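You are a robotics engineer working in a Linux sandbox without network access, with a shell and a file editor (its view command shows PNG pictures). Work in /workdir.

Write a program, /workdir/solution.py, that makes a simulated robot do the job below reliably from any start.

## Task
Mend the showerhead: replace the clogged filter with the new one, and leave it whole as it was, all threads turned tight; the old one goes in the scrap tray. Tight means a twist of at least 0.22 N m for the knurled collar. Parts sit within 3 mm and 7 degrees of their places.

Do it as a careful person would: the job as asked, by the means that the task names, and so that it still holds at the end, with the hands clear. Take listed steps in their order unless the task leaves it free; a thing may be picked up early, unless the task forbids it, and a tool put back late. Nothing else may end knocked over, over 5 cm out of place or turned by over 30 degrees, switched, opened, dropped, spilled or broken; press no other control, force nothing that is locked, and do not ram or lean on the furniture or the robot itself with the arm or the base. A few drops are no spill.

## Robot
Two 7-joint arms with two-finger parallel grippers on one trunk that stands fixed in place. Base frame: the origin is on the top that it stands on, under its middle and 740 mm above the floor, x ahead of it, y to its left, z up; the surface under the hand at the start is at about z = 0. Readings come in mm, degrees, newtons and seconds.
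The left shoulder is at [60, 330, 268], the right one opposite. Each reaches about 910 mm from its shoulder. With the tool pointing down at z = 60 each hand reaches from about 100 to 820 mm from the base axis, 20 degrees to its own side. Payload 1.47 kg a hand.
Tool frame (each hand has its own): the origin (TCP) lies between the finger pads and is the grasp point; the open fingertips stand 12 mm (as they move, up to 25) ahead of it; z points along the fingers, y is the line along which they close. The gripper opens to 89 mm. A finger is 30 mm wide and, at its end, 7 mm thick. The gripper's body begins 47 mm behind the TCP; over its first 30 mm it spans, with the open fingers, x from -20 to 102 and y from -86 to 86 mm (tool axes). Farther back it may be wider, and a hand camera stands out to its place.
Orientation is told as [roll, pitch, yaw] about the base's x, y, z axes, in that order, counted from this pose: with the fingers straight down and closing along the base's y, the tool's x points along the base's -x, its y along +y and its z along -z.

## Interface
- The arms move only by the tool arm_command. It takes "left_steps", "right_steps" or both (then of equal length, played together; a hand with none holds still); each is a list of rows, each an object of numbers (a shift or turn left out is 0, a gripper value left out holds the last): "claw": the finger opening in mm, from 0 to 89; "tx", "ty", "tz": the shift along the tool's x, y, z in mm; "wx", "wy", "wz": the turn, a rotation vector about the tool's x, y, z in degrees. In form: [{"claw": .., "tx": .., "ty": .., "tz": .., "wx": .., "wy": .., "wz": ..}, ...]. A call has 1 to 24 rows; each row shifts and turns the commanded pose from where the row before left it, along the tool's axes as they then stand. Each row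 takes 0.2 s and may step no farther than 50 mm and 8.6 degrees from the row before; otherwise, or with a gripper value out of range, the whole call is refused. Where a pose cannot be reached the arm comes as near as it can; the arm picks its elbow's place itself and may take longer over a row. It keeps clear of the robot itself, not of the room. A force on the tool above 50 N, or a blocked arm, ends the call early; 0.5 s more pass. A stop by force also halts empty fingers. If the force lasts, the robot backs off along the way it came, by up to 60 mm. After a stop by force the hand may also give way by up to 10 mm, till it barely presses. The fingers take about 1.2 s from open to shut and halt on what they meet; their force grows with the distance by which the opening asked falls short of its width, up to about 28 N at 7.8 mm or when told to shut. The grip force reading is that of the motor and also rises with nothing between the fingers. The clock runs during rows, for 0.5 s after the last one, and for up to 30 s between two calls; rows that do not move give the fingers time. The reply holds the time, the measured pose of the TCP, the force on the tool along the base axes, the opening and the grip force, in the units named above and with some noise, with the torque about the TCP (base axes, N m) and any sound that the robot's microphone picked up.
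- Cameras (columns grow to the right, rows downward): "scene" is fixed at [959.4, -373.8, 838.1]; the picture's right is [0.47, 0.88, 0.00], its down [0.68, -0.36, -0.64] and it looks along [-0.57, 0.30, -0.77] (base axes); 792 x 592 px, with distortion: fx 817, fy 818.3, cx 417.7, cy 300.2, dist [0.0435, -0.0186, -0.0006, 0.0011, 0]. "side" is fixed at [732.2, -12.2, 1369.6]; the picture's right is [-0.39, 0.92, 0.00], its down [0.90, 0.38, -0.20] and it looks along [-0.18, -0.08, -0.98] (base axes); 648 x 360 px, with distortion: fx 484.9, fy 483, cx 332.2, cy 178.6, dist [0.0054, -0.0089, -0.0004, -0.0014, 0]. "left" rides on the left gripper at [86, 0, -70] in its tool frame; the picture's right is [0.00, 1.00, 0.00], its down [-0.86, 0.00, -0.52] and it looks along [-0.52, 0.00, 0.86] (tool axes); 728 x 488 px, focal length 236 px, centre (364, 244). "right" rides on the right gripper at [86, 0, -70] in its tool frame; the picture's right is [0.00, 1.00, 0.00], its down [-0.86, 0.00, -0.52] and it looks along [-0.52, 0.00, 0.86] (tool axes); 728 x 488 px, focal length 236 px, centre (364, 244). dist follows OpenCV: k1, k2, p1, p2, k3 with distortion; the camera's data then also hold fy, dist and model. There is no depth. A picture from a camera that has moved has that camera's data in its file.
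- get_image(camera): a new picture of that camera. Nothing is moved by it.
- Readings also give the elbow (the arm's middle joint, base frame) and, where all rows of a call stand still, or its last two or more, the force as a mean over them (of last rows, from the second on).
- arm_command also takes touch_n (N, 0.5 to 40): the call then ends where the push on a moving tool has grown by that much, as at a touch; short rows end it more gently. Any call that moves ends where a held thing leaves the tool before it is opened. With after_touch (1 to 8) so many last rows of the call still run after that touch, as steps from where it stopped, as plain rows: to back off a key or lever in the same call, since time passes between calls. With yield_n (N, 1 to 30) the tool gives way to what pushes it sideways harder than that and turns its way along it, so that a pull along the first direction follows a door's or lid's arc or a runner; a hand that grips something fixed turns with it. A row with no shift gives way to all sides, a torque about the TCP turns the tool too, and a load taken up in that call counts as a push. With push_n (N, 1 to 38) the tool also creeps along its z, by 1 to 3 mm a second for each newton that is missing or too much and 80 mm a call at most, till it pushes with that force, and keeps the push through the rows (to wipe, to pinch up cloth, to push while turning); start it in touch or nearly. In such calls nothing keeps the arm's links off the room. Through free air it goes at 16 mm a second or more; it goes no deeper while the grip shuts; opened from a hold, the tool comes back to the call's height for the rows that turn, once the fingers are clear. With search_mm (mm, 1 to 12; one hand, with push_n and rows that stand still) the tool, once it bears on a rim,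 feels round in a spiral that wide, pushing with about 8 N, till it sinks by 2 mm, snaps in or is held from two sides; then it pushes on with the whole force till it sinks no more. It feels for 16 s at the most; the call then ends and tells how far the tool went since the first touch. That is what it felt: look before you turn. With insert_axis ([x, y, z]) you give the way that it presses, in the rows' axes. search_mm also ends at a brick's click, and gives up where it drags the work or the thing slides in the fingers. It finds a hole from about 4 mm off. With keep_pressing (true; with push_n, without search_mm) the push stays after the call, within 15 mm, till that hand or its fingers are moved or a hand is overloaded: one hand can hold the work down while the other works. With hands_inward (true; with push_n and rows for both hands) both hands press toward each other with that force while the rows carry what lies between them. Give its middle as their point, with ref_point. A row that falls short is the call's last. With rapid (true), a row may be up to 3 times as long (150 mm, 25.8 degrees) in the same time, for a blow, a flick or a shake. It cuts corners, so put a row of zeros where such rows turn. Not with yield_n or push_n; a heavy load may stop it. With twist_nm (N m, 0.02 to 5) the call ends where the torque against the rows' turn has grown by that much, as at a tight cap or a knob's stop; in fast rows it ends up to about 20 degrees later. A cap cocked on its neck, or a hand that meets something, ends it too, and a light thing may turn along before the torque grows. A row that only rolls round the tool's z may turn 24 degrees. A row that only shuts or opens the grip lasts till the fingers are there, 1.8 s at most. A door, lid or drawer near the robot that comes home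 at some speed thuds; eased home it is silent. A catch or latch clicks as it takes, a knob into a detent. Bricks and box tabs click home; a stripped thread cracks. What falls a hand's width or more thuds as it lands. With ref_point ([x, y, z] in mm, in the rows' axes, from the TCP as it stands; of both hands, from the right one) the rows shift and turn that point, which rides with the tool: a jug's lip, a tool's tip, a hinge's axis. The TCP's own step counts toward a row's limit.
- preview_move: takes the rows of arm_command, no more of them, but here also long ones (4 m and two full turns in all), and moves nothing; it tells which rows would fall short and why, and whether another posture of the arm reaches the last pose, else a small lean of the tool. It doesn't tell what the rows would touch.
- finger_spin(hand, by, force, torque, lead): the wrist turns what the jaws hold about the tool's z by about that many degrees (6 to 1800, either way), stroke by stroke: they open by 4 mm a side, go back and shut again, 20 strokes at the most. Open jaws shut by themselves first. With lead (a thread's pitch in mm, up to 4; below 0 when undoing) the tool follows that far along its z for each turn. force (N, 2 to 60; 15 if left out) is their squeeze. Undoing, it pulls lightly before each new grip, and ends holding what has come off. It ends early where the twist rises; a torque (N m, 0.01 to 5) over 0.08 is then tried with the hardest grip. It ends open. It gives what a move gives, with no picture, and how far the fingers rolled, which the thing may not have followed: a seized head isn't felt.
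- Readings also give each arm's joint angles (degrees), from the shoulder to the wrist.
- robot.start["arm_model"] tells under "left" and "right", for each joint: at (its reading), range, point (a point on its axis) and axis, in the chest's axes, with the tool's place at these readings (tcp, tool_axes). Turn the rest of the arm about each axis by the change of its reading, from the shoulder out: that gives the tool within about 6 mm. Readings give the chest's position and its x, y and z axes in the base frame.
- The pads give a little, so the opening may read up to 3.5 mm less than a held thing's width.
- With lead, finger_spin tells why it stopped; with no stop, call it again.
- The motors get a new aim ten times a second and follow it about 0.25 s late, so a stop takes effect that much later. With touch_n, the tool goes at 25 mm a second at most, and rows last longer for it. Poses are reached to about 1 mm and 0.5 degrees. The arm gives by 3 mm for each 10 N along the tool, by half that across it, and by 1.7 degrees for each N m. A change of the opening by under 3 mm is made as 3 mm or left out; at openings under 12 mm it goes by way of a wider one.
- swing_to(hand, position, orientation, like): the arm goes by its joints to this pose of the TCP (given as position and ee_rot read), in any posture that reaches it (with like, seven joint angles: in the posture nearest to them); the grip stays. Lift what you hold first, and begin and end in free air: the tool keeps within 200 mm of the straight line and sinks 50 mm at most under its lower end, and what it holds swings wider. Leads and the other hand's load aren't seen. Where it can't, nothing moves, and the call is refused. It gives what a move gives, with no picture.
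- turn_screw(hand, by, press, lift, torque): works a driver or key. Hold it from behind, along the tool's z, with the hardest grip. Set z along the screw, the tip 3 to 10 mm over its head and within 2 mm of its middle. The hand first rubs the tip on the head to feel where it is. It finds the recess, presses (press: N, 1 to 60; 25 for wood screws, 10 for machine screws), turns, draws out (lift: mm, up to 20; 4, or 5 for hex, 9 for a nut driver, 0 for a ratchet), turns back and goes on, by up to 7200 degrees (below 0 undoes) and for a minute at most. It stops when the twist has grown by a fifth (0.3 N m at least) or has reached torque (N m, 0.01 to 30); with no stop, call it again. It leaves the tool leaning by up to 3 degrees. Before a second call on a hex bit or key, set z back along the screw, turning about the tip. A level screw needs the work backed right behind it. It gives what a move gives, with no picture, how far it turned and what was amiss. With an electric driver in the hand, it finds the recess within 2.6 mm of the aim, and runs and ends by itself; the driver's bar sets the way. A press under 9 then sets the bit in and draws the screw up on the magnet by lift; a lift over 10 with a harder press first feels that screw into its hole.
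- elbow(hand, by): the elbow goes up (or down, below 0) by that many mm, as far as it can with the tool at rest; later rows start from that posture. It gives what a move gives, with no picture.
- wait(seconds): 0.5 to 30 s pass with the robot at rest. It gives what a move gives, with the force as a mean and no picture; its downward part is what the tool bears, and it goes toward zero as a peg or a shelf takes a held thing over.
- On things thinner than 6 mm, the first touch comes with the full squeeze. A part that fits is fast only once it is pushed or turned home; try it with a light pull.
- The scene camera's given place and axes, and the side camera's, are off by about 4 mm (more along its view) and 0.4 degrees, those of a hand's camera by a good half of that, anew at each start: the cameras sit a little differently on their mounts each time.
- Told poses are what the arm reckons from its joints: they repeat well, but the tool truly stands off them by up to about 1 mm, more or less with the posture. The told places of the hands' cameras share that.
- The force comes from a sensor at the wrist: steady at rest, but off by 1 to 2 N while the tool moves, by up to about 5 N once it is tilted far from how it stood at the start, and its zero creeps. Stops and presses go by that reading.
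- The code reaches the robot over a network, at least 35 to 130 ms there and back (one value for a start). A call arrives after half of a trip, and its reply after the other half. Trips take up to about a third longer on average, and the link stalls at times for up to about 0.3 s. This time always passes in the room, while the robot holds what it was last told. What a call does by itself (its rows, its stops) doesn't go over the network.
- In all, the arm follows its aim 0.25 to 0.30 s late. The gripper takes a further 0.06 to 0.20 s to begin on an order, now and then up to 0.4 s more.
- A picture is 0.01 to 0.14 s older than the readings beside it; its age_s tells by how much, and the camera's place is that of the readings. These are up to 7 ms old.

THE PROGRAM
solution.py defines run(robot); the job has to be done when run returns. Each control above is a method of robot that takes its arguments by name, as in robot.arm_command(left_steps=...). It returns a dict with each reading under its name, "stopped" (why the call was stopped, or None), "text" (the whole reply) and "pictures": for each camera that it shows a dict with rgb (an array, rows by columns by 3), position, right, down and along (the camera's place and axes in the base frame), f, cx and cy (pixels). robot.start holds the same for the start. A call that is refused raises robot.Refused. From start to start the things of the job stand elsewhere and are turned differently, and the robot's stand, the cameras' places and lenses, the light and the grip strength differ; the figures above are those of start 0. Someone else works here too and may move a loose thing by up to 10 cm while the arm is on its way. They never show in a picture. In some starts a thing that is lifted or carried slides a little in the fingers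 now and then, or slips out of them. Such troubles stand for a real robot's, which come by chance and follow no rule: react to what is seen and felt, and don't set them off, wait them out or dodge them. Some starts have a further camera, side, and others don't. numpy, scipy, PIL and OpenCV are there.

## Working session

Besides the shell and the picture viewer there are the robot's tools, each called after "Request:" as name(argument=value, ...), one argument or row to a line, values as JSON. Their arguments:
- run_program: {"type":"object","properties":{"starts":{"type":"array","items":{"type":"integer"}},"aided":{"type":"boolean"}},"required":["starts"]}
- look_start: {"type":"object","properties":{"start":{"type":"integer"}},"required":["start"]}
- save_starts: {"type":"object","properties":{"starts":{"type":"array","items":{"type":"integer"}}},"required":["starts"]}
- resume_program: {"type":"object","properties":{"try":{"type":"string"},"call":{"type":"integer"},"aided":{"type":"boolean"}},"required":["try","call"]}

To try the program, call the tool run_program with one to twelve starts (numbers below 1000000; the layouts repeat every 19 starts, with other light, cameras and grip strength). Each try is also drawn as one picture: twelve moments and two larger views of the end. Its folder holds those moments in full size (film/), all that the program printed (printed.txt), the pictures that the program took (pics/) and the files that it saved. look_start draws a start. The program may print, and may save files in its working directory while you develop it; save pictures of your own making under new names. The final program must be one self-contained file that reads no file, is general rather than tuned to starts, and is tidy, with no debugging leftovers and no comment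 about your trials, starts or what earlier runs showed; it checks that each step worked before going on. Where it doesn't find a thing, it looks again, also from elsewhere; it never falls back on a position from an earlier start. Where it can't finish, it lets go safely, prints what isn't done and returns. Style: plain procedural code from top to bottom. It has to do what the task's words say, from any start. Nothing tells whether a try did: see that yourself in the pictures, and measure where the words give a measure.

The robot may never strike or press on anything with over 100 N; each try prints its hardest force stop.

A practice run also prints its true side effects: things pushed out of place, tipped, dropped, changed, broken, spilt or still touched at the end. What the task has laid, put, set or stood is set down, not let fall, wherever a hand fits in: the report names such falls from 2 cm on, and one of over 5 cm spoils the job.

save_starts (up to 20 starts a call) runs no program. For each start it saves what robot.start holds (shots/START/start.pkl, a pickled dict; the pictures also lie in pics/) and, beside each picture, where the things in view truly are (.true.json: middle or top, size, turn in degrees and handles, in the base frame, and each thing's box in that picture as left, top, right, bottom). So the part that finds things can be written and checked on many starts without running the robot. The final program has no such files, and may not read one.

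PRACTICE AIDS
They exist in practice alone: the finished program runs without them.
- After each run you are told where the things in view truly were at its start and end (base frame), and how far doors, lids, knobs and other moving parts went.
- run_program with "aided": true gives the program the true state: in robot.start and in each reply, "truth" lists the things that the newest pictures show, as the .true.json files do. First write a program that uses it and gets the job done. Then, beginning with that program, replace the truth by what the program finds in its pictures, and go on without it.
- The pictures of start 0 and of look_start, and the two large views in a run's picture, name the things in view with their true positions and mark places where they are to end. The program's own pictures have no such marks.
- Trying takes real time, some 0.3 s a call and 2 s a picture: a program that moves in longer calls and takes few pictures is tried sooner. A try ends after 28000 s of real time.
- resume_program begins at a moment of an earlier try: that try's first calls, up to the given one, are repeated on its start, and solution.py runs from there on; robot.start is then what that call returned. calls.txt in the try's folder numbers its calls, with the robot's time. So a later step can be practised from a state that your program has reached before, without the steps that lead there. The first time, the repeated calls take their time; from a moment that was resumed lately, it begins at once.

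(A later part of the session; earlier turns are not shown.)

```bash
cd /workdir && sed -n 980,1420p solution.py
```

```text
def look_around(subject=None):
    views = [look(camera, subject) for camera in job.cameras]
    map_table(views)
    return views


def somewhere(near, reach):
    """A point of the table, picked by chance."""
    places = spread(near * [1, 1, 0], reach, reach / 5)
    return places[np.argmax((map_at(job.inside, places) > 60) + job.dice.random(len(places)))]


def survey(start):
    """Finds the showerhead, the tray and the leaflet, from as many places as it takes."""
    first = [make_view(camera, picture) for camera, picture in start["pictures"].items()]
    map_table(first)
    job.head, job.leaflet = find_head(first), find_leaflet(first)
    map_obstacles()
    for attempt in range(6):
        for hand, shoulder in SHOULDER.items():
            look_toward(hand, somewhere(shoulder * [6, 0.5, 0], 350) if attempt else shoulder * [2, 0.3, 0])
        views = first + look_around()
        job.head, job.tray, job.leaflet = find_head(views), find_tray(views), find_leaflet(views)
        map_obstacles()
        if job.head is not None and job.tray is not None:
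            for name in ("collar", "face", "disc", "old filter"):
                job.parts[name].centre = seat_of(name)
            return
    raise GiveUp(f"the {'showerhead' if job.head is None else 'scrap tray'} was not found")


def seat_of(name):
    return job.head + (job.collar_height if name == "collar" else SHAPES[name].seat) * UP


def over_tray(points):
    along, across = in_axes_of(job.tray, points)
    return (abs(along) < 63) & (abs(across) < 48)


def floor_at(point):
    """What a part at this point would lie on: (its name, its height)."""
    if over_tray(point):
        return "tray", TRAY_FLOOR
    return "table", PLATE_TOP * (np.linalg.norm((point - job.head)[:2]) < 58)


def tilted(tilts, count):
    return [np.cos(np.radians(t)) * UP + np.sin(np.radians(t)) * h for t in tilts for h in ring(1, 0, count)]


def resting_poses(name, point, reach, step, axes=None):
    """Guesses (centres, axis) for a part on the floor near a point: standing, upside down or lying."""
    axes = axes or [UP] + [-UP] * (name != "disc") + tilted([96 if name == "face" else 90], 16)
    floor = point * [1, 1, 0] + floor_at(point)[1] * UP
    return [(spread(floor + support(name, axis) * UP, reach, step), axis) for axis in axes]


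def poses_on_head(name):
    """Guesses for a part on the showerhead: at its seat, and otherwise too high, leaning, across it or upside down."""
    seat = seat_of(name)
    places = np.vstack([spread(seat + z * UP, 9, 3) for z in np.arange(0, 135 - SHAPES[name].seat, 4)])
    crooked = [(places, axis) for axis in [UP] + tilted([15, 30], 8)]
    if "filter" in name:
        across = np.vstack([spread(job.head + z * UP, 18, 3) for z in (94, 98, 102)])
        crooked += [(across, axis) for axis in tilted([50, 70, 90, 115], 14)]
        crooked += [(spread(seat - z * UP, 3, 1), -UP) for z in (0, 8)]
    return [(spread(seat, 3, 0.75), UP)], crooked


def poses_on_table(name, reach):
    """Guesses for a part within reach of its place: at rest, and otherwise leaning, if anything is there to lean on."""
    centre, leaning = job.parts[name].centre, []
    if map_at(height_map(22, (name,)), spread(centre, 16, 16)).any():
        leaning = resting_poses(name, centre, reach, 3, tilted([18, 40, 62] + [118, 160] * (name != "disc"), 12))
    return resting_poses(name, centre, reach, 2), leaning


def sight(name, hand, reach, least=0.3):
    """Measures a part in a close picture, as at rest or else as lying crooked; it is lost if it scores below least.

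    A small reach only refines its pose.
    """
    part, view = job.parts[name], close_look(hand, name)
    view.wary, on_head = least > 0.3, part.where == "head"
    wide = on_head or reach > 8
    if on_head:
        guesses, crooked = poses_on_head(name)
    elif wide:
        guesses, crooked = poses_on_table(name, reach)
    else:
        guesses = [(spread(part.centre, reach, 1), way * part.axis) for way in (1, -1)]
    score, centre, axis = best_fit(view, name, guesses, (3, 3, 0.4, 1, 1, 6), near=None if wide else part.centre)
    if wide and score < (0.8 if on_head else 0.65):
        other = best_fit(view, name, crooked + guesses, (4, 4, 4, 8, 8, 8), rough=score < 0.45 and "filter" in name)
        lead, floor = (0.17, 0.4) if not on_head else (0.25, 0.6) if "filter" in name else (0.1, 0.4)
        if other[0] > max(score + lead, floor):
            score, centre, axis = other
    if score < least:
        if wide:
            lose(name, "is not where it was expected")
        return
    part.centre, part.axis = centre, -axis if name == "disc" and axis[2] < 0 else axis
    if not on_head:
        part.where = floor_at(centre)[0]


def closeness(name, points):
    """A weight for points by how near they lie to where a part was first missed; it evens out as the search goes on."""
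    part = job.parts[name]
    away = np.linalg.norm(points[..., :2] - part.misses[0][:2], axis=-1) if part.misses else 0
    return 1 / (1 + (away / (200 + 50 * part.searches)) ** 2)


def likely_places(view, name, count):
    """The places of the table where this picture shows most of a part's colour."""
    shape = SHAPES[name]
    cue = cv2.GaussianBlur(top_view([view], shape.colour, 0.6 * shape.height, (250, 0), 950)[1], (0, 0), 10 / CELL)
    cue *= (job.inside > 0) & (stand_heights() < 60)
    cue *= np.sqrt(closeness(name, job.cells))
    peaks = (cue >= grown(cue, 28)) & (cue > 0.03)
    return [np.r_[place, 0] for place in job.cells[peaks][np.argsort(-cue[peaks])[:count]]]


def joint_score(name, views, centre, axis):
    """How well the pictures together show a part at about this pose. The farther a camera, the more it may be off."""
    each = [part_scores(view, name, spread(centre, 8 + np.linalg.norm(view.eye - centre) / 60, 2), axis).max()
            for view in views if in_sight(view, spread(centre, 10, 10))[1].mean() > 0.7]
    return sum(each) / (len(each) + 0.5)


def spot_part(name, views, least):
    """The likeliest pose (centre, axis) of a part in the pictures, of those that score above least, or None.

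    From afar it does not show which end of a standing part is up, so it is taken to be the right way up.
    """
    part, found = job.parts[name], [(0, None)]
    for view in views:
        for place in likely_places(view, name, 5):
            guesses = resting_poses(name, place, 21, 3)
            scores = [part_scores(view, name, centres, axis, 6) for centres, axis in guesses]
            best = np.argmax([s.max() for s in scores])
            centre, axis = guesses[best][0][scores[best].argmax()], guesses[best][1]
            if scores[best].max() > 0.2:
                axis = UP if axis[2] < -0.9 else axis
                misses = sum(np.linalg.norm(centre - miss) < 20 for miss in part.misses)
                score = joint_score(name, views, centre, axis) * 0.7 ** misses
                if score > least:
                    found.append((score * closeness(name, centre), (centre, axis)))
    return max(found, key=lambda item: item[0])[1]


def screened(name, hand, poses):
    """Whether anything stands between a part and the hand's camera, at each pose."""
    part = job.parts[name]
    eyes = poses[:, :3] + tool_axes(poses) @ job.mount[hand][0]
    rays = part.centre + (eyes - part.centre)[:, None] * np.linspace(0.2, 0.9, 12)[:, None]
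    return (map_at(height_map(10, (name, part.where)), rays) > rays[..., 2]).any(1)


def viewpoints(name):
    """Poses above or beside a part from which a hand's camera sees it from close by: (hand, pose), the best first."""
    part, yaws, options = job.parts[name], np.arange(0, 360, 20), []
    for hand in [job.hand] if part.where == "head" else SHOULDER:
        for ahead, up in ((0, 25), (0, 80), (60, 50), (-70, 25), (-140, 50)):
            poses = poses_at(part.centre + ahead * heading(yaws), 0, yaws)
            poses[:, 2] = clear_height(poses) + up
            costs = pose_costs(hand, poses, 76) + (abs(ahead) + up) / 10 + 2 * (hand != job.hand)
            costs += abs(wrapped(yaws - job.aim[hand][5] - 100 * (part.searches - 1))) / 60
            costs += 12 * screened(name, hand, poses)
            if part.where != "head" and clear_height(part.centre) > 100:
                costs += abs(wrapped(yaws - bearing(job.head - part.centre))) / 30
            options.append((costs.min(), hand, poses[costs.argmin()]))
    return [(hand, pose) for cost, hand, pose in sorted(options, key=lambda option: option[0]) if cost < BLOCKED]


def inspect(name, least):
    """Whether a part shows, to a hand that goes close to it, at the place where it is taken to be."""
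    part = job.parts[name]
    for hand, pose in viewpoints(name)[:4]:
        try:
            set_jaws(hand, 76)
            travel(hand, pose)
            sight(name, hand, 24, least)
            return True
        except Trouble:
            if part.where == "lost":
                return False
    part.where, part.misses = "lost", part.misses + [part.centre]
    return False


def uncover(name):
    """Puts elsewhere a loose part that lies near where a lost one was missed: it may hide it, or be in the way."""
    misses = np.array(job.parts[name].misses)[:, :2]
    for other, part in job.parts.items():
        if part.where == "table" and np.linalg.norm(misses - part.centre[:2], axis=1).min() < 80:
            job.spoiled.append(part.centre)
            pick(other, "table")
            return bring(other, "table")


def search(name):
    """Looks for a lost part, on the showerhead and on the table, from new places each time, until it shows."""
    part = job.parts[name]
    near = part.misses[0] if part.misses else None
    replaced = name == "old filter" and job.parts["new filter"].where == "head"
    while part.searches < 12:
        attempt, part.searches = part.searches, part.searches + 1
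        if attempt % 4 < 2 and part.misses and not replaced and np.linalg.norm((near - job.head)[:2]) < 150:
            part.where, part.centre, part.axis = "head", seat_of(name), UP
            if inspect(name, 0.6 if name == "collar" and attempt % 4 == 0 else 0.42):
                return
        if attempt % 3 == 2 and part.misses:
            uncover(name)
        for hand in SHOULDER if attempt else ():
            look_toward(hand, somewhere(job.head if near is None else near, 60 * attempt))
        spotted = spot_part(name, look_around(name), 0.17 if part.misses else 0.22 if attempt > 2 else 0.3)
        if spotted:
            part.centre, part.axis = spotted
            part.where = floor_at(part.centre)[0]
            if not part.misses or inspect(name, 0.45 if attempt < 6 else 0.35):
                return map_obstacles()
    raise GiveUp(f"the {name} was not found")


def check_grip(name, view):
    """Measures how a part sits in the fingers, where it may have slid or turned. False if it does not show there."""
    part = job.parts[name]
    centre, axis, across = view.tcp + view.tool @ part.centre, view.tool @ part.axis, view.tool[:, 1]
    ray = unit(centre - view.eye)
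    places = np.vstack([spread(centre - drop * UP, 1, 0.5, view.tool.T[:2]) for drop in np.arange(-2, 12, 0.7)])
    sunk = best_fit(view, name, [(places, axis)], (1, 2, 3, 0.1, 0.1, 0.1), view.tool, centre)
    places = centre + np.outer(np.arange(-16, 16.1, 0.8), np.cross(ray, across))
    places = np.vstack([places + depth * ray for depth in range(-15, 16, 3)])
    axes = Rotation.from_rotvec(np.outer(np.arange(-48, 49, 4), across), degrees=True).apply(axis)
    turned = best_fit(view, name, [(places, a) for a in axes], (3, 2, 3, 0.1, 5, 0.1), view.tool, centre)
    score, centre, axis = turned if turned[0] > sunk[0] + 0.04 else sunk
    if score > 0.35:
        part.centre, part.axis = (centre - view.tcp) @ view.tool, squared_up(name, axis @ view.tool)
    return score > 0.35


def agreed_solution(terms, measured):
    """Solves the equations of several measurements, without the one that disagrees if one does: (misfit, solution)."""
    fits = []
    for left_out in range(len(terms), -1, -1):
        a, b = (np.concatenate(rows[:left_out] + rows[left_out + 1:]) for rows in (terms, measured))
        solution = np.linalg.lstsq(a, b, rcond=None)[0]
        fits.append((max(abs(a @ solution - b).max(), 0.6), solution))
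    return min(fits, key=lambda fit: fit[0])


def calibrate():
    """Measures the showerhead's axis from several sides, and with it where the working hand's camera truly sits."""
    hand, terms, measured, views = job.hand, [], [], []
    set_jaws(hand, 76)
    for z, yaw in [(160, job.view_yaws[0])] + [(120, yaw) for yaw in np.linspace(*job.view_yaws, 4)]:
        pose = poses_at(job.head + z * UP, 0, yaw)[0]
        if not views:
            travel(hand, pose)
        elif move(hand, raised(pose, job.aim[hand][2] - z), pose, step=10, touch_n=8):
            raise Trouble("the fingers met something at the showerhead")
        views.append(close_look(hand, "face"))
        guesses = [(spread(seat_of("face") + off * UP, 18, 1.5), UP) for off in range(-6, 9, 2)]
        score, centre, _ = best_fit(views[-1], "face", guesses, (4, 4, 4, 0.1, 0.1, 0.1))
        if score < 0.35:
            raise Trouble("the spray face does not show from close by")
        terms.append(np.c_[np.eye(3)[:, :2], -views[-1].tool])
        measured.append(centre - SHAPES["face"].seat * UP)
        job.head = centre * [1, 1, 0]
    misfit, (x, y, *error) = agreed_solution(terms[1:], measured[1:])
    if misfit > 1 and job.doubt < 1:
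        raise Trouble("the views of the spray face do not agree")
    job.head, job.mount[hand] = np.array([x, y, 0]), (job.mount[hand][0] + error, job.mount[hand][1])
    for name, part in job.parts.items():
        if part.where == "head":
            part.centre = seat_of(name)
    rise(hand)
    map_table(views)
    map_obstacles()


# ---------------------------------------------------------------- picking up and putting down

def grip_width(name):
    """A part's width between the pads: across its axis, or along it if it is taken by its ends."""
    return SHAPES[name].height if job.parts[name].by_ends else SHAPES[name].width


def opening_for(name):
    return grip_width(name) + 19


def squared_up(name, axis):
    """A part's axis, in the tool's axes, as the shut jaws set it."""
    return unit(axis * ([0, 1, 0] if job.parts[name].by_ends else [1, 0, 1]))


def way_down_costs(hand, poses, name, where, width=None):
    """What speaks against going straight down to each pose with the jaws open for a part, and not astride the tray."""
    width = width or opening_for(name)
    above = raised(poses, np.maximum(clear_height(poses) - lowest_finger(poses, width), 75))
    costs = np.maximum(pose_costs(hand, poses, width, (name, where)), pose_costs(hand, above, width))
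    for side in (1, -1):
        tips = poses[:, :3] + tool_axes(poses) @ [0, side * width / 2, fingertip(width)]
        costs[over_tray(tips) != (where == "tray")] = BLOCKED
    for pose in job.unreached[hand]:
        alike = np.exp(-(wrapped(poses[:, 5] - pose[5]) / 60) ** 2 - ((poses[:, 4] - pose[4]) / 15) ** 2)
        costs += (np.linalg.norm((poses - pose)[:, :2], axis=1) < 60) * (5 + 15 * alike)
    whim = job.doubt * (1 + np.cos(np.radians(poses[:, 5] + 7 * poses[:, 4] + 97 * job.doubt)))
    return costs + abs(poses[:, 4]) / 6 + whim


def grasp_poses(name, pitches, yaws):
    """Poses in which the jaws take a part; one that leans or lies decides the yaw."""
    part, width = job.parts[name], grip_width(name)
    if abs(part.axis[2]) < 0.97:
        yaws = yaws + wrapped(2 * (bearing(part.axis) + 90 * part.by_ends - yaws)) / 2
    poses = poses_at(part.centre, pitches, yaws)
    standing = abs(part.axis[2]) > 0.7
    corner = -15 * np.clip(poses[:, 4] / 45, -1, 1) * standing
    anchor = np.c_[corner, 0 * corner, 0 * corner + fingertip(width) - (0 if standing else 9)]
    poses[:, :3] -= (tool_axes(poses) @ anchor[..., None])[..., 0]
    lowest, floor = lowest_finger(poses, width), part.centre[2] - support(name, part.axis)
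    poses[:, 2] += np.maximum(part.centre[2] + SHAPES[name].grip if standing else lowest, floor + 1) - lowest
    return poses


def setting_poses(name, centre, axis, floors, pitch, yaws):
    """Poses in which a part, held at (centre, axis) in the tool's axes, just reaches points of a floor."""
    poses = poses_at(np.repeat(floors, len(yaws), axis=0), pitch, np.tile(yaws, len(floors)))
    axes = tool_axes(poses)
    poses[:, :3] += support(name, axes[0] @ axis) * UP - axes @ centre
    return poses


def upright_pitch(axis):
    """The pitch at which a part whose axis lies so in the tool's axes stands upright."""
    return np.degrees(np.arctan2(axis[0], -axis[2]))


def room_at(places, name):
    """How much free mat there is for a part around each place."""
    taken = (height_map(3, (name,)) > 0) | (job.inside < 40) | (grown(job.mat.astype(np.uint8), 8) == 0)
    return CELL * map_at(cv2.distanceTransform(1 - taken.astype(np.uint8), cv2.DIST_L2, 5), places)


def free_spots(name, next_hand):
    """Free places on the mat near the showerhead that a hand reaches well, and what speaks against each."""
    places = spread(job.head, 360, 24)
    room = room_at(places, name)
    away = np.linalg.norm(places - job.head, axis=1)
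    reach = np.linalg.norm((places - SHOULDER[next_hand])[:, :2], axis=1)
    costs = away / 50 + np.clip(75 - room, 0, None) / 6 + np.clip(abs(reach - 460) - 180, 0, None) / 5
    costs[(room < 45) | (away < 115)] = BLOCKED
    for spoiled in job.spoiled:
        costs[np.linalg.norm((places - spoiled)[:, :2], axis=1) < 70] = BLOCKED
    best = np.argsort(costs)[:30]
    return places[best], costs[best]


def choose_setting(name, hand, centre, axis, goal, yaw):
    """Where and how best to put down a held part: at its goal or, to take it anew, on the table. (cost, where, pose)"""
    upright, yaws = upright_pitch(axis), yaw + np.arange(-180, 180, 20)
    options = []
    if goal == "head" and hand == job.hand and abs(upright) < 32:
        options.append((0, "head", upright, [seat_of(name) - SHAPES[name].height / 2 * UP], [0]))
    if goal == "tray":
        floors = job.tray * [1, 1, 0] + TRAY_FLOOR * UP + np.outer([0, -20, 20], heading(job.tray[2]))
        for pitch in (upright, 0, -20, -40, 20, 40):
            toppling = np.interp(abs(wrapped(pitch - upright)), (0, 35, 60, 90, 180), (0, 12, 13, 10, 30))
            if -50 < pitch < 68:
                options.append((toppling, "tray", pitch, floors, [0, 3, 3]))
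    for tilt, regrasps in ((0, 0), (90, 1), (-90, 1), (180, 2)):
        if -50 < wrapped(upright + tilt) < 68:
            options.append((60 * (regrasps + (goal != "table")), "table", wrapped(upright + tilt), None, None))
    if job.parts[name].by_ends:
        upright, options = 0, [(0, "table", 0, None, None)]
    best = (BLOCKED, None, None)
    for penalty, where, pitch, floors, floor_costs in sorted(options, key=lambda option: option[0]):
        if penalty >= best[0]:
            break
        if where == "table":
            floors, floor_costs = free_spots(name, OTHER[hand] if goal == "tray" else job.hand)
        poses = setting_poses(name, centre, axis, floors, pitch, yaws)
        poses[:, 2] += np.maximum(floors[0][2] + 0.5 - lowest_finger(poses, grip_width(name)), 0)
        costs = way_down_costs(hand, poses, name, where)
        costs += penalty + np.repeat(floor_costs, len(yaws)) + abs(poses[:, 5] - yaw) / 40
        tilt, middles = wrapped(pitch - upright), np.repeat(floors, len(yaws), axis=0) + 40 * UP
        if where == "table" and 45 < abs(tilt) < 135:
            again = [poses_at(middles, lean, poses[:, 5] + 180 * (lean * tilt < 0)) for lean in (45, -35)]
            costs += np.minimum(*(way_down_costs(hand, grasps, name, where) for grasps in again)).clip(0, 100)
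        if costs.min() < best[0]:
            best = costs.min(), where, poses[costs.argmin()]
    return best


def choose_grasp(name, goal, hands):
    """The grasp from which a part best gets on toward its goal: (cost, hand, pose)."""
    part, options = job.parts[name], []
    for hand in hands:
        for pitch in (0, 15, -15, 30, -30, 45, -40, 55):
            poses = grasp_poses(name, pitch, part.yaw + np.arange(-180, 180, 15))
            costs = way_down_costs(hand, poses, name, part.where) + 2 * (hand != job.hand)
            edge_on = abs(tool_axes(poses) @ unit(job.mount[hand][0] - 15 * UP) @ part.axis) < 0.4
            costs += abs(wrapped(poses[:, 5] - part.yaw)) / 40 + 12 * edge_on * ("filter" not in name)
            costs += 8 * screened(name, hand, raised(poses, 65))
            sides = np.sign(np.round(heading(poses[:, 5]) @ part.axis / 0.4))
            for side in np.unique(sides):
                i = np.argmin(costs + BLOCKED * (sides != side))
                options.append((costs[i], hand, poses[i]))
    best = (BLOCKED, None, None)
    for cost, hand, pose in sorted(options, key=lambda option: option[0]):
        if cost >= best[0]:
            break
        axes = tool_axes(pose)
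        cost += choose_setting(name, hand, (part.centre - pose[:3]) @ axes, part.axis @ axes, goal, pose[5])[0]
        if cost < best[0]:
            best = cost, hand, pose
    return best


def confirm(name, hand, reach):
    """Measures a part anew, and raises Trouble if it lies too differently for the grasp that was chosen.

    After some tries it no longer minds which end is which: that shows for sure once the part stands.
    """
    part = job.parts[name]
    centre, axis = part.centre, part.axis
    sight(name, hand, reach)
    turned = angle_between(part.axis, axis)
    if np.linalg.norm(part.centre - centre) > 15 or turned > 25 and (turned < 155 or job.doubt < 1):
        raise Trouble(f"the {name} lies otherwise than was thought")


def loose_grips(name, opening):
    """Poses of any yaw and pitch in which jaws of this opening just go around a part and get some hold of it."""
    part, points = job.parts[name], body_points(name, job.parts[name].axis)
    yaws, pitches, along = job.dice.uniform((0, -55, -1), (360, 75, 1), (2000, 3)).T
```

```bash
cd /workdir && sed -n 1420,1850p solution.py
```

```text
    yaws, pitches, along = job.dice.uniform((0, -55, -1), (360, 75, 1), (2000, 3)).T
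    along *= np.maximum((heading(yaws) @ points.T).max(1) - 10, 0)
    poses = poses_at(part.centre + along[:, None] * heading(yaws), pitches, yaws)
    corner = np.c_[-15 * np.clip(pitches / 45, -1, 1), 0 * yaws, 0 * yaws + fingertip(opening)]
    poses[:, :3] -= (tool_axes(poses) @ corner[..., None])[..., 0]
    poses[:, 2] += part.centre[2] + max(-7, points[:, 2].min() + 1) - lowest_finger(poses, opening)
    return poses[abs(opening - 16 - np.ptp(heading(yaws + 90) @ points.T, axis=1)) < 7]


def choose_slide(name):
    """How best to slide a part toward more room: (hand, opening, first pose, last pose), or None."""
    part, options = job.parts[name], [(BLOCKED / 2, None)]
    ways = np.vstack([ring(30), ring(60), ring(100)])[:, None] * np.linspace(0, 1, 4)[:, None]
    room = room_at(part.centre + ways, name)
    gains = np.minimum(room[:, -1], 90) - room[0, 0]
    useful = (gains > 5) & (room.min(1) >= min(room[0, 0], SHAPES[name].radius))
    for hand, opening in product(SHOULDER, (48, 60, 72, 84)):
        poses = loose_grips(name, opening)
        if len(poses) and useful.any():
            poses = poses[np.argsort(way_down_costs(hand, poses, name, part.where, opening))[:12]]
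            paths = poses[:, None, None] + np.pad(ways[useful], ((0, 0), (0, 0), (0, 3)))
            costs = way_down_costs(hand, paths.reshape(-1, 6), name, part.where, opening).reshape(paths.shape[:-1])
            costs = costs.max(-1) - gains[useful] / 3
            path = paths[np.unravel_index(costs.argmin(), costs.shape)]
            options.append((costs.min(), (hand, opening, path[0], path[-1])))
    return min(options, key=lambda option: option[0])[1]


def pull_out(name):
    """Slides a part that cannot be taken where it lies out into the open. False if that does not work."""
    part, shape, slide = job.parts[name], SHAPES[name], choose_slide(name)
    if slide is None:
        return False
    hand, opening, pose, end = slide
    set_jaws(hand, opening)
    travel(hand, raised(pose, max(clear_height(pose) - lowest_finger(pose, opening), 40)), pose)
    if move(hand, pose, step=5, touch_n=5):
        move(hand, raised(job.aim[hand], 1))
    gripped = set_jaws(hand, 0) > min(shape.width, shape.height) - 6
    if gripped:
        move(hand, raised(job.aim[hand], 3), raised(end, 3), end, step=5, touch_n=10)
        part.centre = part.centre + (job.aim[hand] - pose)[:3]
    set_jaws(hand, opening)
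    rise(hand)
    if gripped:
        inspect(name, 0.3)
    return gripped


def pick(name, goal):
    """Takes a part: looks at it from above, goes down around it, looks again, shuts the jaws and lifts it.

    A part that lies where the hand has no room across it is taken by its ends, only to be laid somewhere else.
    """
    part = job.parts[name]
    part.by_ends = False
    _, hand, pose = choose_grasp(name, goal, [job.hand] if part.where == "head" else SHOULDER)
    if hand is None and abs(part.axis[2]) < 0.4:
        part.by_ends = True
        _, hand, pose = choose_grasp(name, goal, SHOULDER)
    opening = opening_for(name)
    if hand is None:
        map_table([look(camera) for camera in job.cameras])
        map_obstacles()
        part.fell &= part.where != "tray"
        if part.misses and part.where != "head" and pull_out(name):
            raise Trouble(f"the {name} lay too cramped to be taken")
        lose(name, "cannot be taken where it seems to be")
    set_jaws(hand, opening)
    travel(hand, raised(pose, max(clear_height(pose) - lowest_finger(pose, opening), 40)), pose)
    confirm(name, hand, 24)
    for _ in range(3):
        pose = grasp_poses(name, pose[4], pose[5:])[0]
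        if job.aim[hand][2] > pose[2] + 20:
            move(hand, raised(pose, job.aim[hand][2] - pose[2]))
        if move(hand, pose, step=5, touch_n=5):
            if job.aim[hand][2] > pose[2] + 3:
                raise Trouble(f"the fingers met something on the way to the {name}")
            move(hand, raised(job.aim[hand], 1))
        if part.where != "head":
            confirm(name, hand, 8)
        if np.linalg.norm((grasp_poses(name, pose[4], pose[5:])[0] - tool_pose(hand))[:2]) < 2.5:
            break
    else:
        raise Trouble(f"the {name} does not stay between the jaws")
    pose = tool_pose(hand)
    centre, axis = (part.centre - pose[:3]) @ tool_axes(pose), part.axis @ tool_axes(pose)
    width = set_jaws(hand, 0)
    if not -4 < width - grip_width(name) < 7:
        set_jaws(hand, opening)
        lose(name, "was not between the jaws")
    part.where, part.hand, part.width, part.yaw = "hand", hand, width, pose[5]
    part.centre, part.axis = centre * [1, 0, 1], squared_up(name, axis)
    rise(hand)


def let_go(name, where):
    """Opens the jaws, looks whether the part has stayed, and takes the hand up."""
    part = job.parts[name]
    leave(name, where)
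    part.yaw = job.aim[part.hand][5]
    set_jaws(part.hand, opening_for(name))
    sight(name, part.hand, 24)
    rise(part.hand)


def hover(name, pose, offsets=((0, 0),)):
    """Takes a held part to a clear height over a pose, at the first of some offsets (ahead, up) that has room."""
    part = job.parts[name]
    bottom = pose[2] + (tool_axes(pose) @ part.centre)[2] - support(name, tool_axes(pose) @ part.axis)
    above = raised(pose, clear_height(pose) - min(bottom, lowest_finger(pose, part.width)))
    poses = np.array([above + np.r_[ahead * heading(pose[5]) + up * UP, 0, 0, 0] for ahead, up in offsets])
    travel(part.hand, poses[np.argmin(pose_costs(part.hand, poses, part.width) + 3 * np.arange(len(poses)))], pose)


def set_down(name, where, pose):
    """Lowers a held part onto the table or into the tray until it touches, if the place is as it was thought to be."""
    part = job.parts[name]
    hand, centre, axis = part.hand, part.centre, part.axis
    floor = (pose[:3] + tool_axes(pose) @ centre) * [1, 1, 0] + (where == "tray") * TRAY_FLOOR * UP
    hover(name, pose)
    view = close_look(hand, name)
    check_grip(name, view)
    if where == "tray":
        tray = find_tray([view], job.tray, 144)
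        if tray is None:
            tray = find_tray([view] + [look(camera) for camera in job.cameras if camera not in SHOULDER], job.tray, 144)
        if tray is not None and np.linalg.norm((tray - job.tray)[:2]) > 12:
            job.tray = tray
            raise Trouble("the scrap tray is not where it was expected")
    else:
        hide_things(view, None)
        pixels, seen = in_sight(view, spread(floor, 32, 4))
        if ((sample(colour_map(view, "mat"), pixels) < 0.15) & seen).mean() > 0.15:
            job.spoiled.append(floor)
            raise Trouble("something lies on the place")
    if np.linalg.norm(part.centre - centre) > 4 or angle_between(part.axis, axis) > 5:
        raise Trouble(f"the {name} has slid in the fingers")
    move(hand, raised(pose, 25), step=20)
    move(hand, raised(pose, -10), step=2.5, touch_n=4)
    if job.aim[hand][2] > pose[2] + 12:
        job.spoiled.append(floor)
        raise Trouble(f"the {name} met something on the way down")
    let_go(name, where)


def insert(name, pose):
    """Lowers a held part into the showerhead, centred on the part below it, until it is felt to sit or to be caught."""
    part, hand, shape = job.parts[name], job.hand, SHAPES[name]
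    below, seat = (None, *STACK)[STACK.index(name)], seat_of(name)[2]
    for shift in np.outer([0, 0, 2, -2], heading(pose[5])):
        hover(name, pose, ((45, 0), (25, 30), (0, 70)))
        if not check_grip(name, close_look(hand, name)):
            break
        if abs(upright_pitch(part.axis) - pose[4]) > 8:
            raise Trouble(f"the {name} has turned in the fingers")
        if below:
            sight(below, hand, 0)
            if not has_arrived(below, "head"):
                raise Trouble(f"the {below} does not sit in its place")
        mouth = job.parts[below].centre if below else job.head
        floors = [place * [1, 1, 0] + shift + (z - shape.height / 2) * UP
                  for place, z in ((mouth, shape.entry + 5), (job.head, seat - 4))]
        above, home = setting_poses(name, part.centre, part.axis, floors, upright_pitch(part.axis), pose[5:])
        move(hand, raised(above, max(job.aim[hand][2] - above[2], 0)), above, step=10)
        move(hand, raised(above, -12), home, step=2, touch_n=5)
        if part_pose(name)[0][2] < seat + 2.5 or move(hand, raised(job.aim[hand], 10), step=2, touch_n=15):
            return let_go(name, "head")
        rise(hand)
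    bring(name, "table")
    raise Trouble(f"the {name} did not go in")


def has_arrived(name, goal):
    """Whether a part is at its goal. One that fell into the tray is still to be set down there, if a hand fits in."""
    part = job.parts[name]
    if part.where == goal == "head":
        return np.linalg.norm(part.centre - seat_of(name)) < 3.5 and angle_between(part.axis, UP) < 7
    return part.where == goal and not (goal == "tray" and part.fell)


def bring(name, goal):
    """Gets a part to the "table", the "tray" or the "head", by way of the table if it must be taken anew."""
    part = job.parts[name]
    for other in set(map(held_by, SHOULDER)) - {None, name}:
        bring(other, "table")
    for _ in range(5):
        if part.where == "lost":
            search(name)
        if has_arrived(name, goal):
            return
        if name == "collar" and part.where == "head" and part.centre[2] < THREAD_START + 9:
            unscrew()
        elif part.where != "hand":
            pick(name, goal)
        _, where, pose = choose_setting(name, part.hand, part.centre, part.axis, goal, part.yaw)
        if where is None:
            raise Trouble(f"there is no room to put down the {name}")
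        if where == "head":
            insert(name, pose)
        else:
            set_down(name, where, pose)
    raise Trouble(f"the {name} does not get to the {goal}")


# ---------------------------------------------------------------- the collar's thread

def turning_pose(yaw, lower=0.0):
    shape = SHAPES["collar"]
    return poses_at(job.head + (job.collar_height + shape.grip + fingertip(shape.width) - lower) * UP, 0, yaw)[0]


def choose_hand():
    """Picks the hand that works at the showerhead, and the yaws between which it has room to turn the collar."""
    yaws, options = np.arange(0, 360, 10), []
    for hand in SHOULDER:
        job.hand = hand
        poses = np.array([turning_pose(yaw) for yaw in yaws])
        above = np.maximum(*(pose_costs(hand, raised(poses, z), 76, ("head",)) for z in (27, 65)))
        costs = np.maximum(pose_costs(hand, poses, STROKE_OPENING, ("head",)), above)
        errands = sum(min(choose_grasp(name, goal, hands)[0], 80)
                      for name, goal, hands in (("old filter", "tray", [hand]), ("new filter", "head", SHOULDER)))
        cramped = job.wall is not None and job.wall[3] - SHOULDER[hand] @ job.wall[:3] < 200
        costs += abs(wrapped(yaws - bearing(SHOULDER[hand] - job.head))) / 200 + 2 * cramped
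        for stroke, penalty in ((120, 0), (90, 4), (60, 10), (40, 20)):
            for i, yaw in enumerate(yaws):
                window = np.roll(costs, -i)[:stroke // 10 + 1]
                options.append((window.max() + window.mean() + penalty + errands / 5, hand, yaw, stroke, above))
    cost, job.hand, yaw, stroke, above = min(options, key=lambda option: option[0])
    if cost >= BLOCKED:
        look_toward(job.hand, job.head)
        look_around()
        map_obstacles()
        raise Trouble("neither hand has room to turn the collar")
    job.yaws = np.array([yaw, yaw + stroke], float)
    job.view_yaws = [end + way * 10 * np.cumprod(above[(int(end) // 10 + way * np.arange(1, 7)) % 36] < 2.5).sum()
                     for end, way in zip(job.yaws, (-1, 1))]
    for part in job.parts.values():
        part.yaw = job.yaws.mean()


def reach_collar(yaw):
    pose = turning_pose(yaw)
    set_jaws(job.hand, STROKE_OPENING)
    travel(job.hand, raised(pose, 55), pose)
    if move(job.hand, pose, step=5, touch_n=6):
        raise Trouble("the fingers met something on the way to the collar")


def grip_collar(yaw):
    """Opens the jaws around the collar, turns them to a yaw and shuts them. Gives the twist read while open."""
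    move(job.hand, turning_pose(yaw), claw=STROKE_OPENING)
    rest = job.reading[job.hand + "_torque"][2]
    if abs(set_jaws(job.hand, 0) - SHAPES["collar"].width) > 4:
        lose("collar", "was not between the jaws")
    return rest


def unscrew():
    """Undoes the collar stroke by stroke until a light pull lifts it, and keeps it in the hand."""
    (low, high), hand, collar = job.yaws, job.hand, job.parts["collar"]
    rise_per_stroke = THREAD_PITCH * (high - low) / 360
    reach_collar(low)
    for _ in range(int(2600 / (high - low))):
        grip_collar(low)
        job.collar_height = min(job.collar_height + rise_per_stroke, THREAD_START)
        move(hand, turning_pose(high))
        if job.collar_height > THREAD_START - 1 and not move(hand, turning_pose(high, -10), step=2, touch_n=5):
            shape = SHAPES["collar"]
            collar.where, collar.hand, collar.width, collar.yaw, collar.by_ends = "hand", hand, shape.width, high, False
            collar.centre, collar.axis = (fingertip(shape.width) + shape.grip) * UP, -UP
            job.collar_height = THREAD_START
            return rise(hand)
    raise Trouble("the collar does not come off")


def screw_on():
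    """Turns the collar down until the twist rises, then tightens it in small steps, reading the twist after each."""
    (low, high), hand = job.yaws, job.hand
    reach_collar(high)
    for _ in range(int(1900 / (high - low))):
        grip_collar(high)
        end = turning_pose(low, 1 + THREAD_PITCH * (high - low) / 360)
        stopped = move(hand, turning_pose(high, 1), end, twist_nm=0.28)
        descent = THREAD_PITCH * wrapped(high - job.aim[hand][5]) / 360
        job.collar_height = max(job.collar_height - descent, SHAPES["collar"].seat)
        job.parts["collar"].centre = seat_of("collar")
        if stopped:
            break
    rest, twists = grip_collar(high), [0, 0]
    for yaw in np.arange(high - 3, low, -3):
        move(hand, turning_pose(yaw))
        twists.append(abs(job.reading[hand + "_torque"][2] - rest))
        if min(twists[-2:]) > TIGHT:
            break
    set_jaws(hand, STROKE_OPENING)
    rise(hand)
    return sorted(twists)[-2]


def collar_is_down():
    """Whether the collar has made all the turns of its thread, or else is seen where it sat at first."""
    seat = SHAPES["collar"].seat
    places = job.head + np.outer(np.arange(seat - 3, THREAD_START + 3, 0.5), UP)
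    score, centre, _ = best_fit(close_look(job.hand, "collar"), "collar", [(places, UP)], (0.5, 0.5, 3, 1, 1, 1))
    return job.collar_height < seat + 1 or score > 0.35 and centre[2] < seat + 2


def put_together():
    """Puts the parts in from the bottom up and tightens the collar. Those above a part that is amiss go aside first."""
    for i, name in enumerate(STACK):
        if not has_arrived(name, "head"):
            for upper in STACK[:i:-1]:
                if job.parts[upper].where == "head":
                    bring(upper, "table")
            bring(name, "head")
    twist = screw_on()
    if twist < 0.3 or not collar_is_down():
        unscrew()
        raise Trouble("the collar did not get tight on its seat")
    print(f"The collar is tightened with {twist:.2f} N m.")


# ---------------------------------------------------------------- the job

def discard():
    """Gets the clogged filter into the tray. If it is lost on the way and does not show, that is put off."""
    part = job.parts["old filter"]
    try:
        bring("old filter", "tray")
    except GiveUp:
        if part.where != "lost":
            raise
        part.searches = 0


def check_tray():
    """Makes sure that the clogged filter is in the scrap tray, which may have been moved since."""
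    tray = find_tray(look_around(), job.tray, 144)
    if job.parts["old filter"].where == "tray" and tray is not None and np.linalg.norm((tray - job.tray)[:2]) > 25:
        job.tray = tray
        lose("old filter", "may have been moved with the scrap tray")
    bring("old filter", "tray")


def begin(robot, start):
    vars(job).clear()
    job.robot, job.reading, job.dice, job.doubt = robot, dict(start), np.random.default_rng(0), 0
    job.hand = job.head = job.tray = job.leaflet = job.wall = None
    job.collar_height = SHAPES["collar"].seat
    job.parts = {name: SimpleNamespace(where="head", centre=None, axis=UP, yaw=0, by_ends=False, fell=False,
                                       ever_fell=False, misses=[], searches=0) for name in SHAPES}
    job.parts["new filter"].where = "lost"
    job.cells, job.mat, job.mat_colours, job.spoiled = cell_centres(), np.zeros((CELLS, CELLS), bool), {}, []
    job.cameras, job.aim, job.mount, job.unreached = list(start["pictures"]), {}, {}, {"left": [], "right": []}
    for hand in SHOULDER:
        pose, picture = tool_pose(hand), start["pictures"][hand]
        axes = np.array([picture["right"], picture["down"], picture["along"]])
        job.mount[hand] = (picture["position"] - pose[:3]) @ tool_axes(pose), axes @ tool_axes(pose)
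        job.aim[hand] = pose


def get_clear():
    """Opens empty jaws that are shut on something, and takes both hands up from the parts."""
    for hand in SHOULDER:
        if not held_by(hand) and job.reading[hand + "_finger_force"] > 8 and job.reading[hand + "_width"] > 4:
            set_jaws(hand, min(job.reading[hand + "_width"] + 12, 89))
        if job.head is not None:
            rise(hand)


def persist(tries, step, *arguments):
    """Does a step, and after any trouble gets clear and does it again, each time less bound to its first choices."""
    for attempt in range(tries):
        job.doubt = attempt / 2
        try:
            if attempt:
                get_clear()
            return step(*arguments)
        except Trouble as trouble:
            print(f"Trouble: {trouble}.")
            reason = trouble
    raise GiveUp(reason)


def withdraw():
    """Sets down what a hand still holds, and takes both hands high up."""
    for hand in SHOULDER:
        name = held_by(hand)
        try:
            if name:
                persist(3, bring, name, "table")
        except GiveUp:
            if held_by(hand):
                leave(name, "lost")
                move(hand, raised(job.aim[hand], -job.aim[hand][2]), step=5, touch_n=4)
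                set_jaws(hand, opening_for(name))
    persist(3, get_clear)
    for hand in SHOULDER:
        if job.aim[hand][2] < 280:
            look_toward(hand, job.head)


def run(robot):
    begin(robot, robot.start)
    steps = [("finding the showerhead and the tray", 1, survey, robot.start),
             ("finding the new filter", 3, search, "new filter"),
             ("choosing a hand", 4, choose_hand),
             ("measuring the showerhead", 3, calibrate),
             ("taking the collar off", 15, bring, "collar", "table"),
             ("taking the spray face off", 15, bring, "face", "table"),
             ("taking the diffuser disc off", 15, bring, "disc", "table"),
             ("taking the clogged filter out", 15, discard),
             ("putting the showerhead together with the new filter", 30, put_together),
             ("getting the clogged filter into the scrap tray", 10, check_tray)]
    try:
        while steps:
            persist(*steps[0][1:])
            steps.pop(0)
    except Exception as reason:
        print(f"Stopped: {reason}. Not done: {'; '.join(step[0] for step in steps)}.")
    try:
        withdraw()
    except Exception as reason:
        print(f"The hands are not clear: {reason}.")
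    if not steps:
        print("The new filter is in, the showerhead is whole and tight, and the clogged filter is in the scrap tray.")
```

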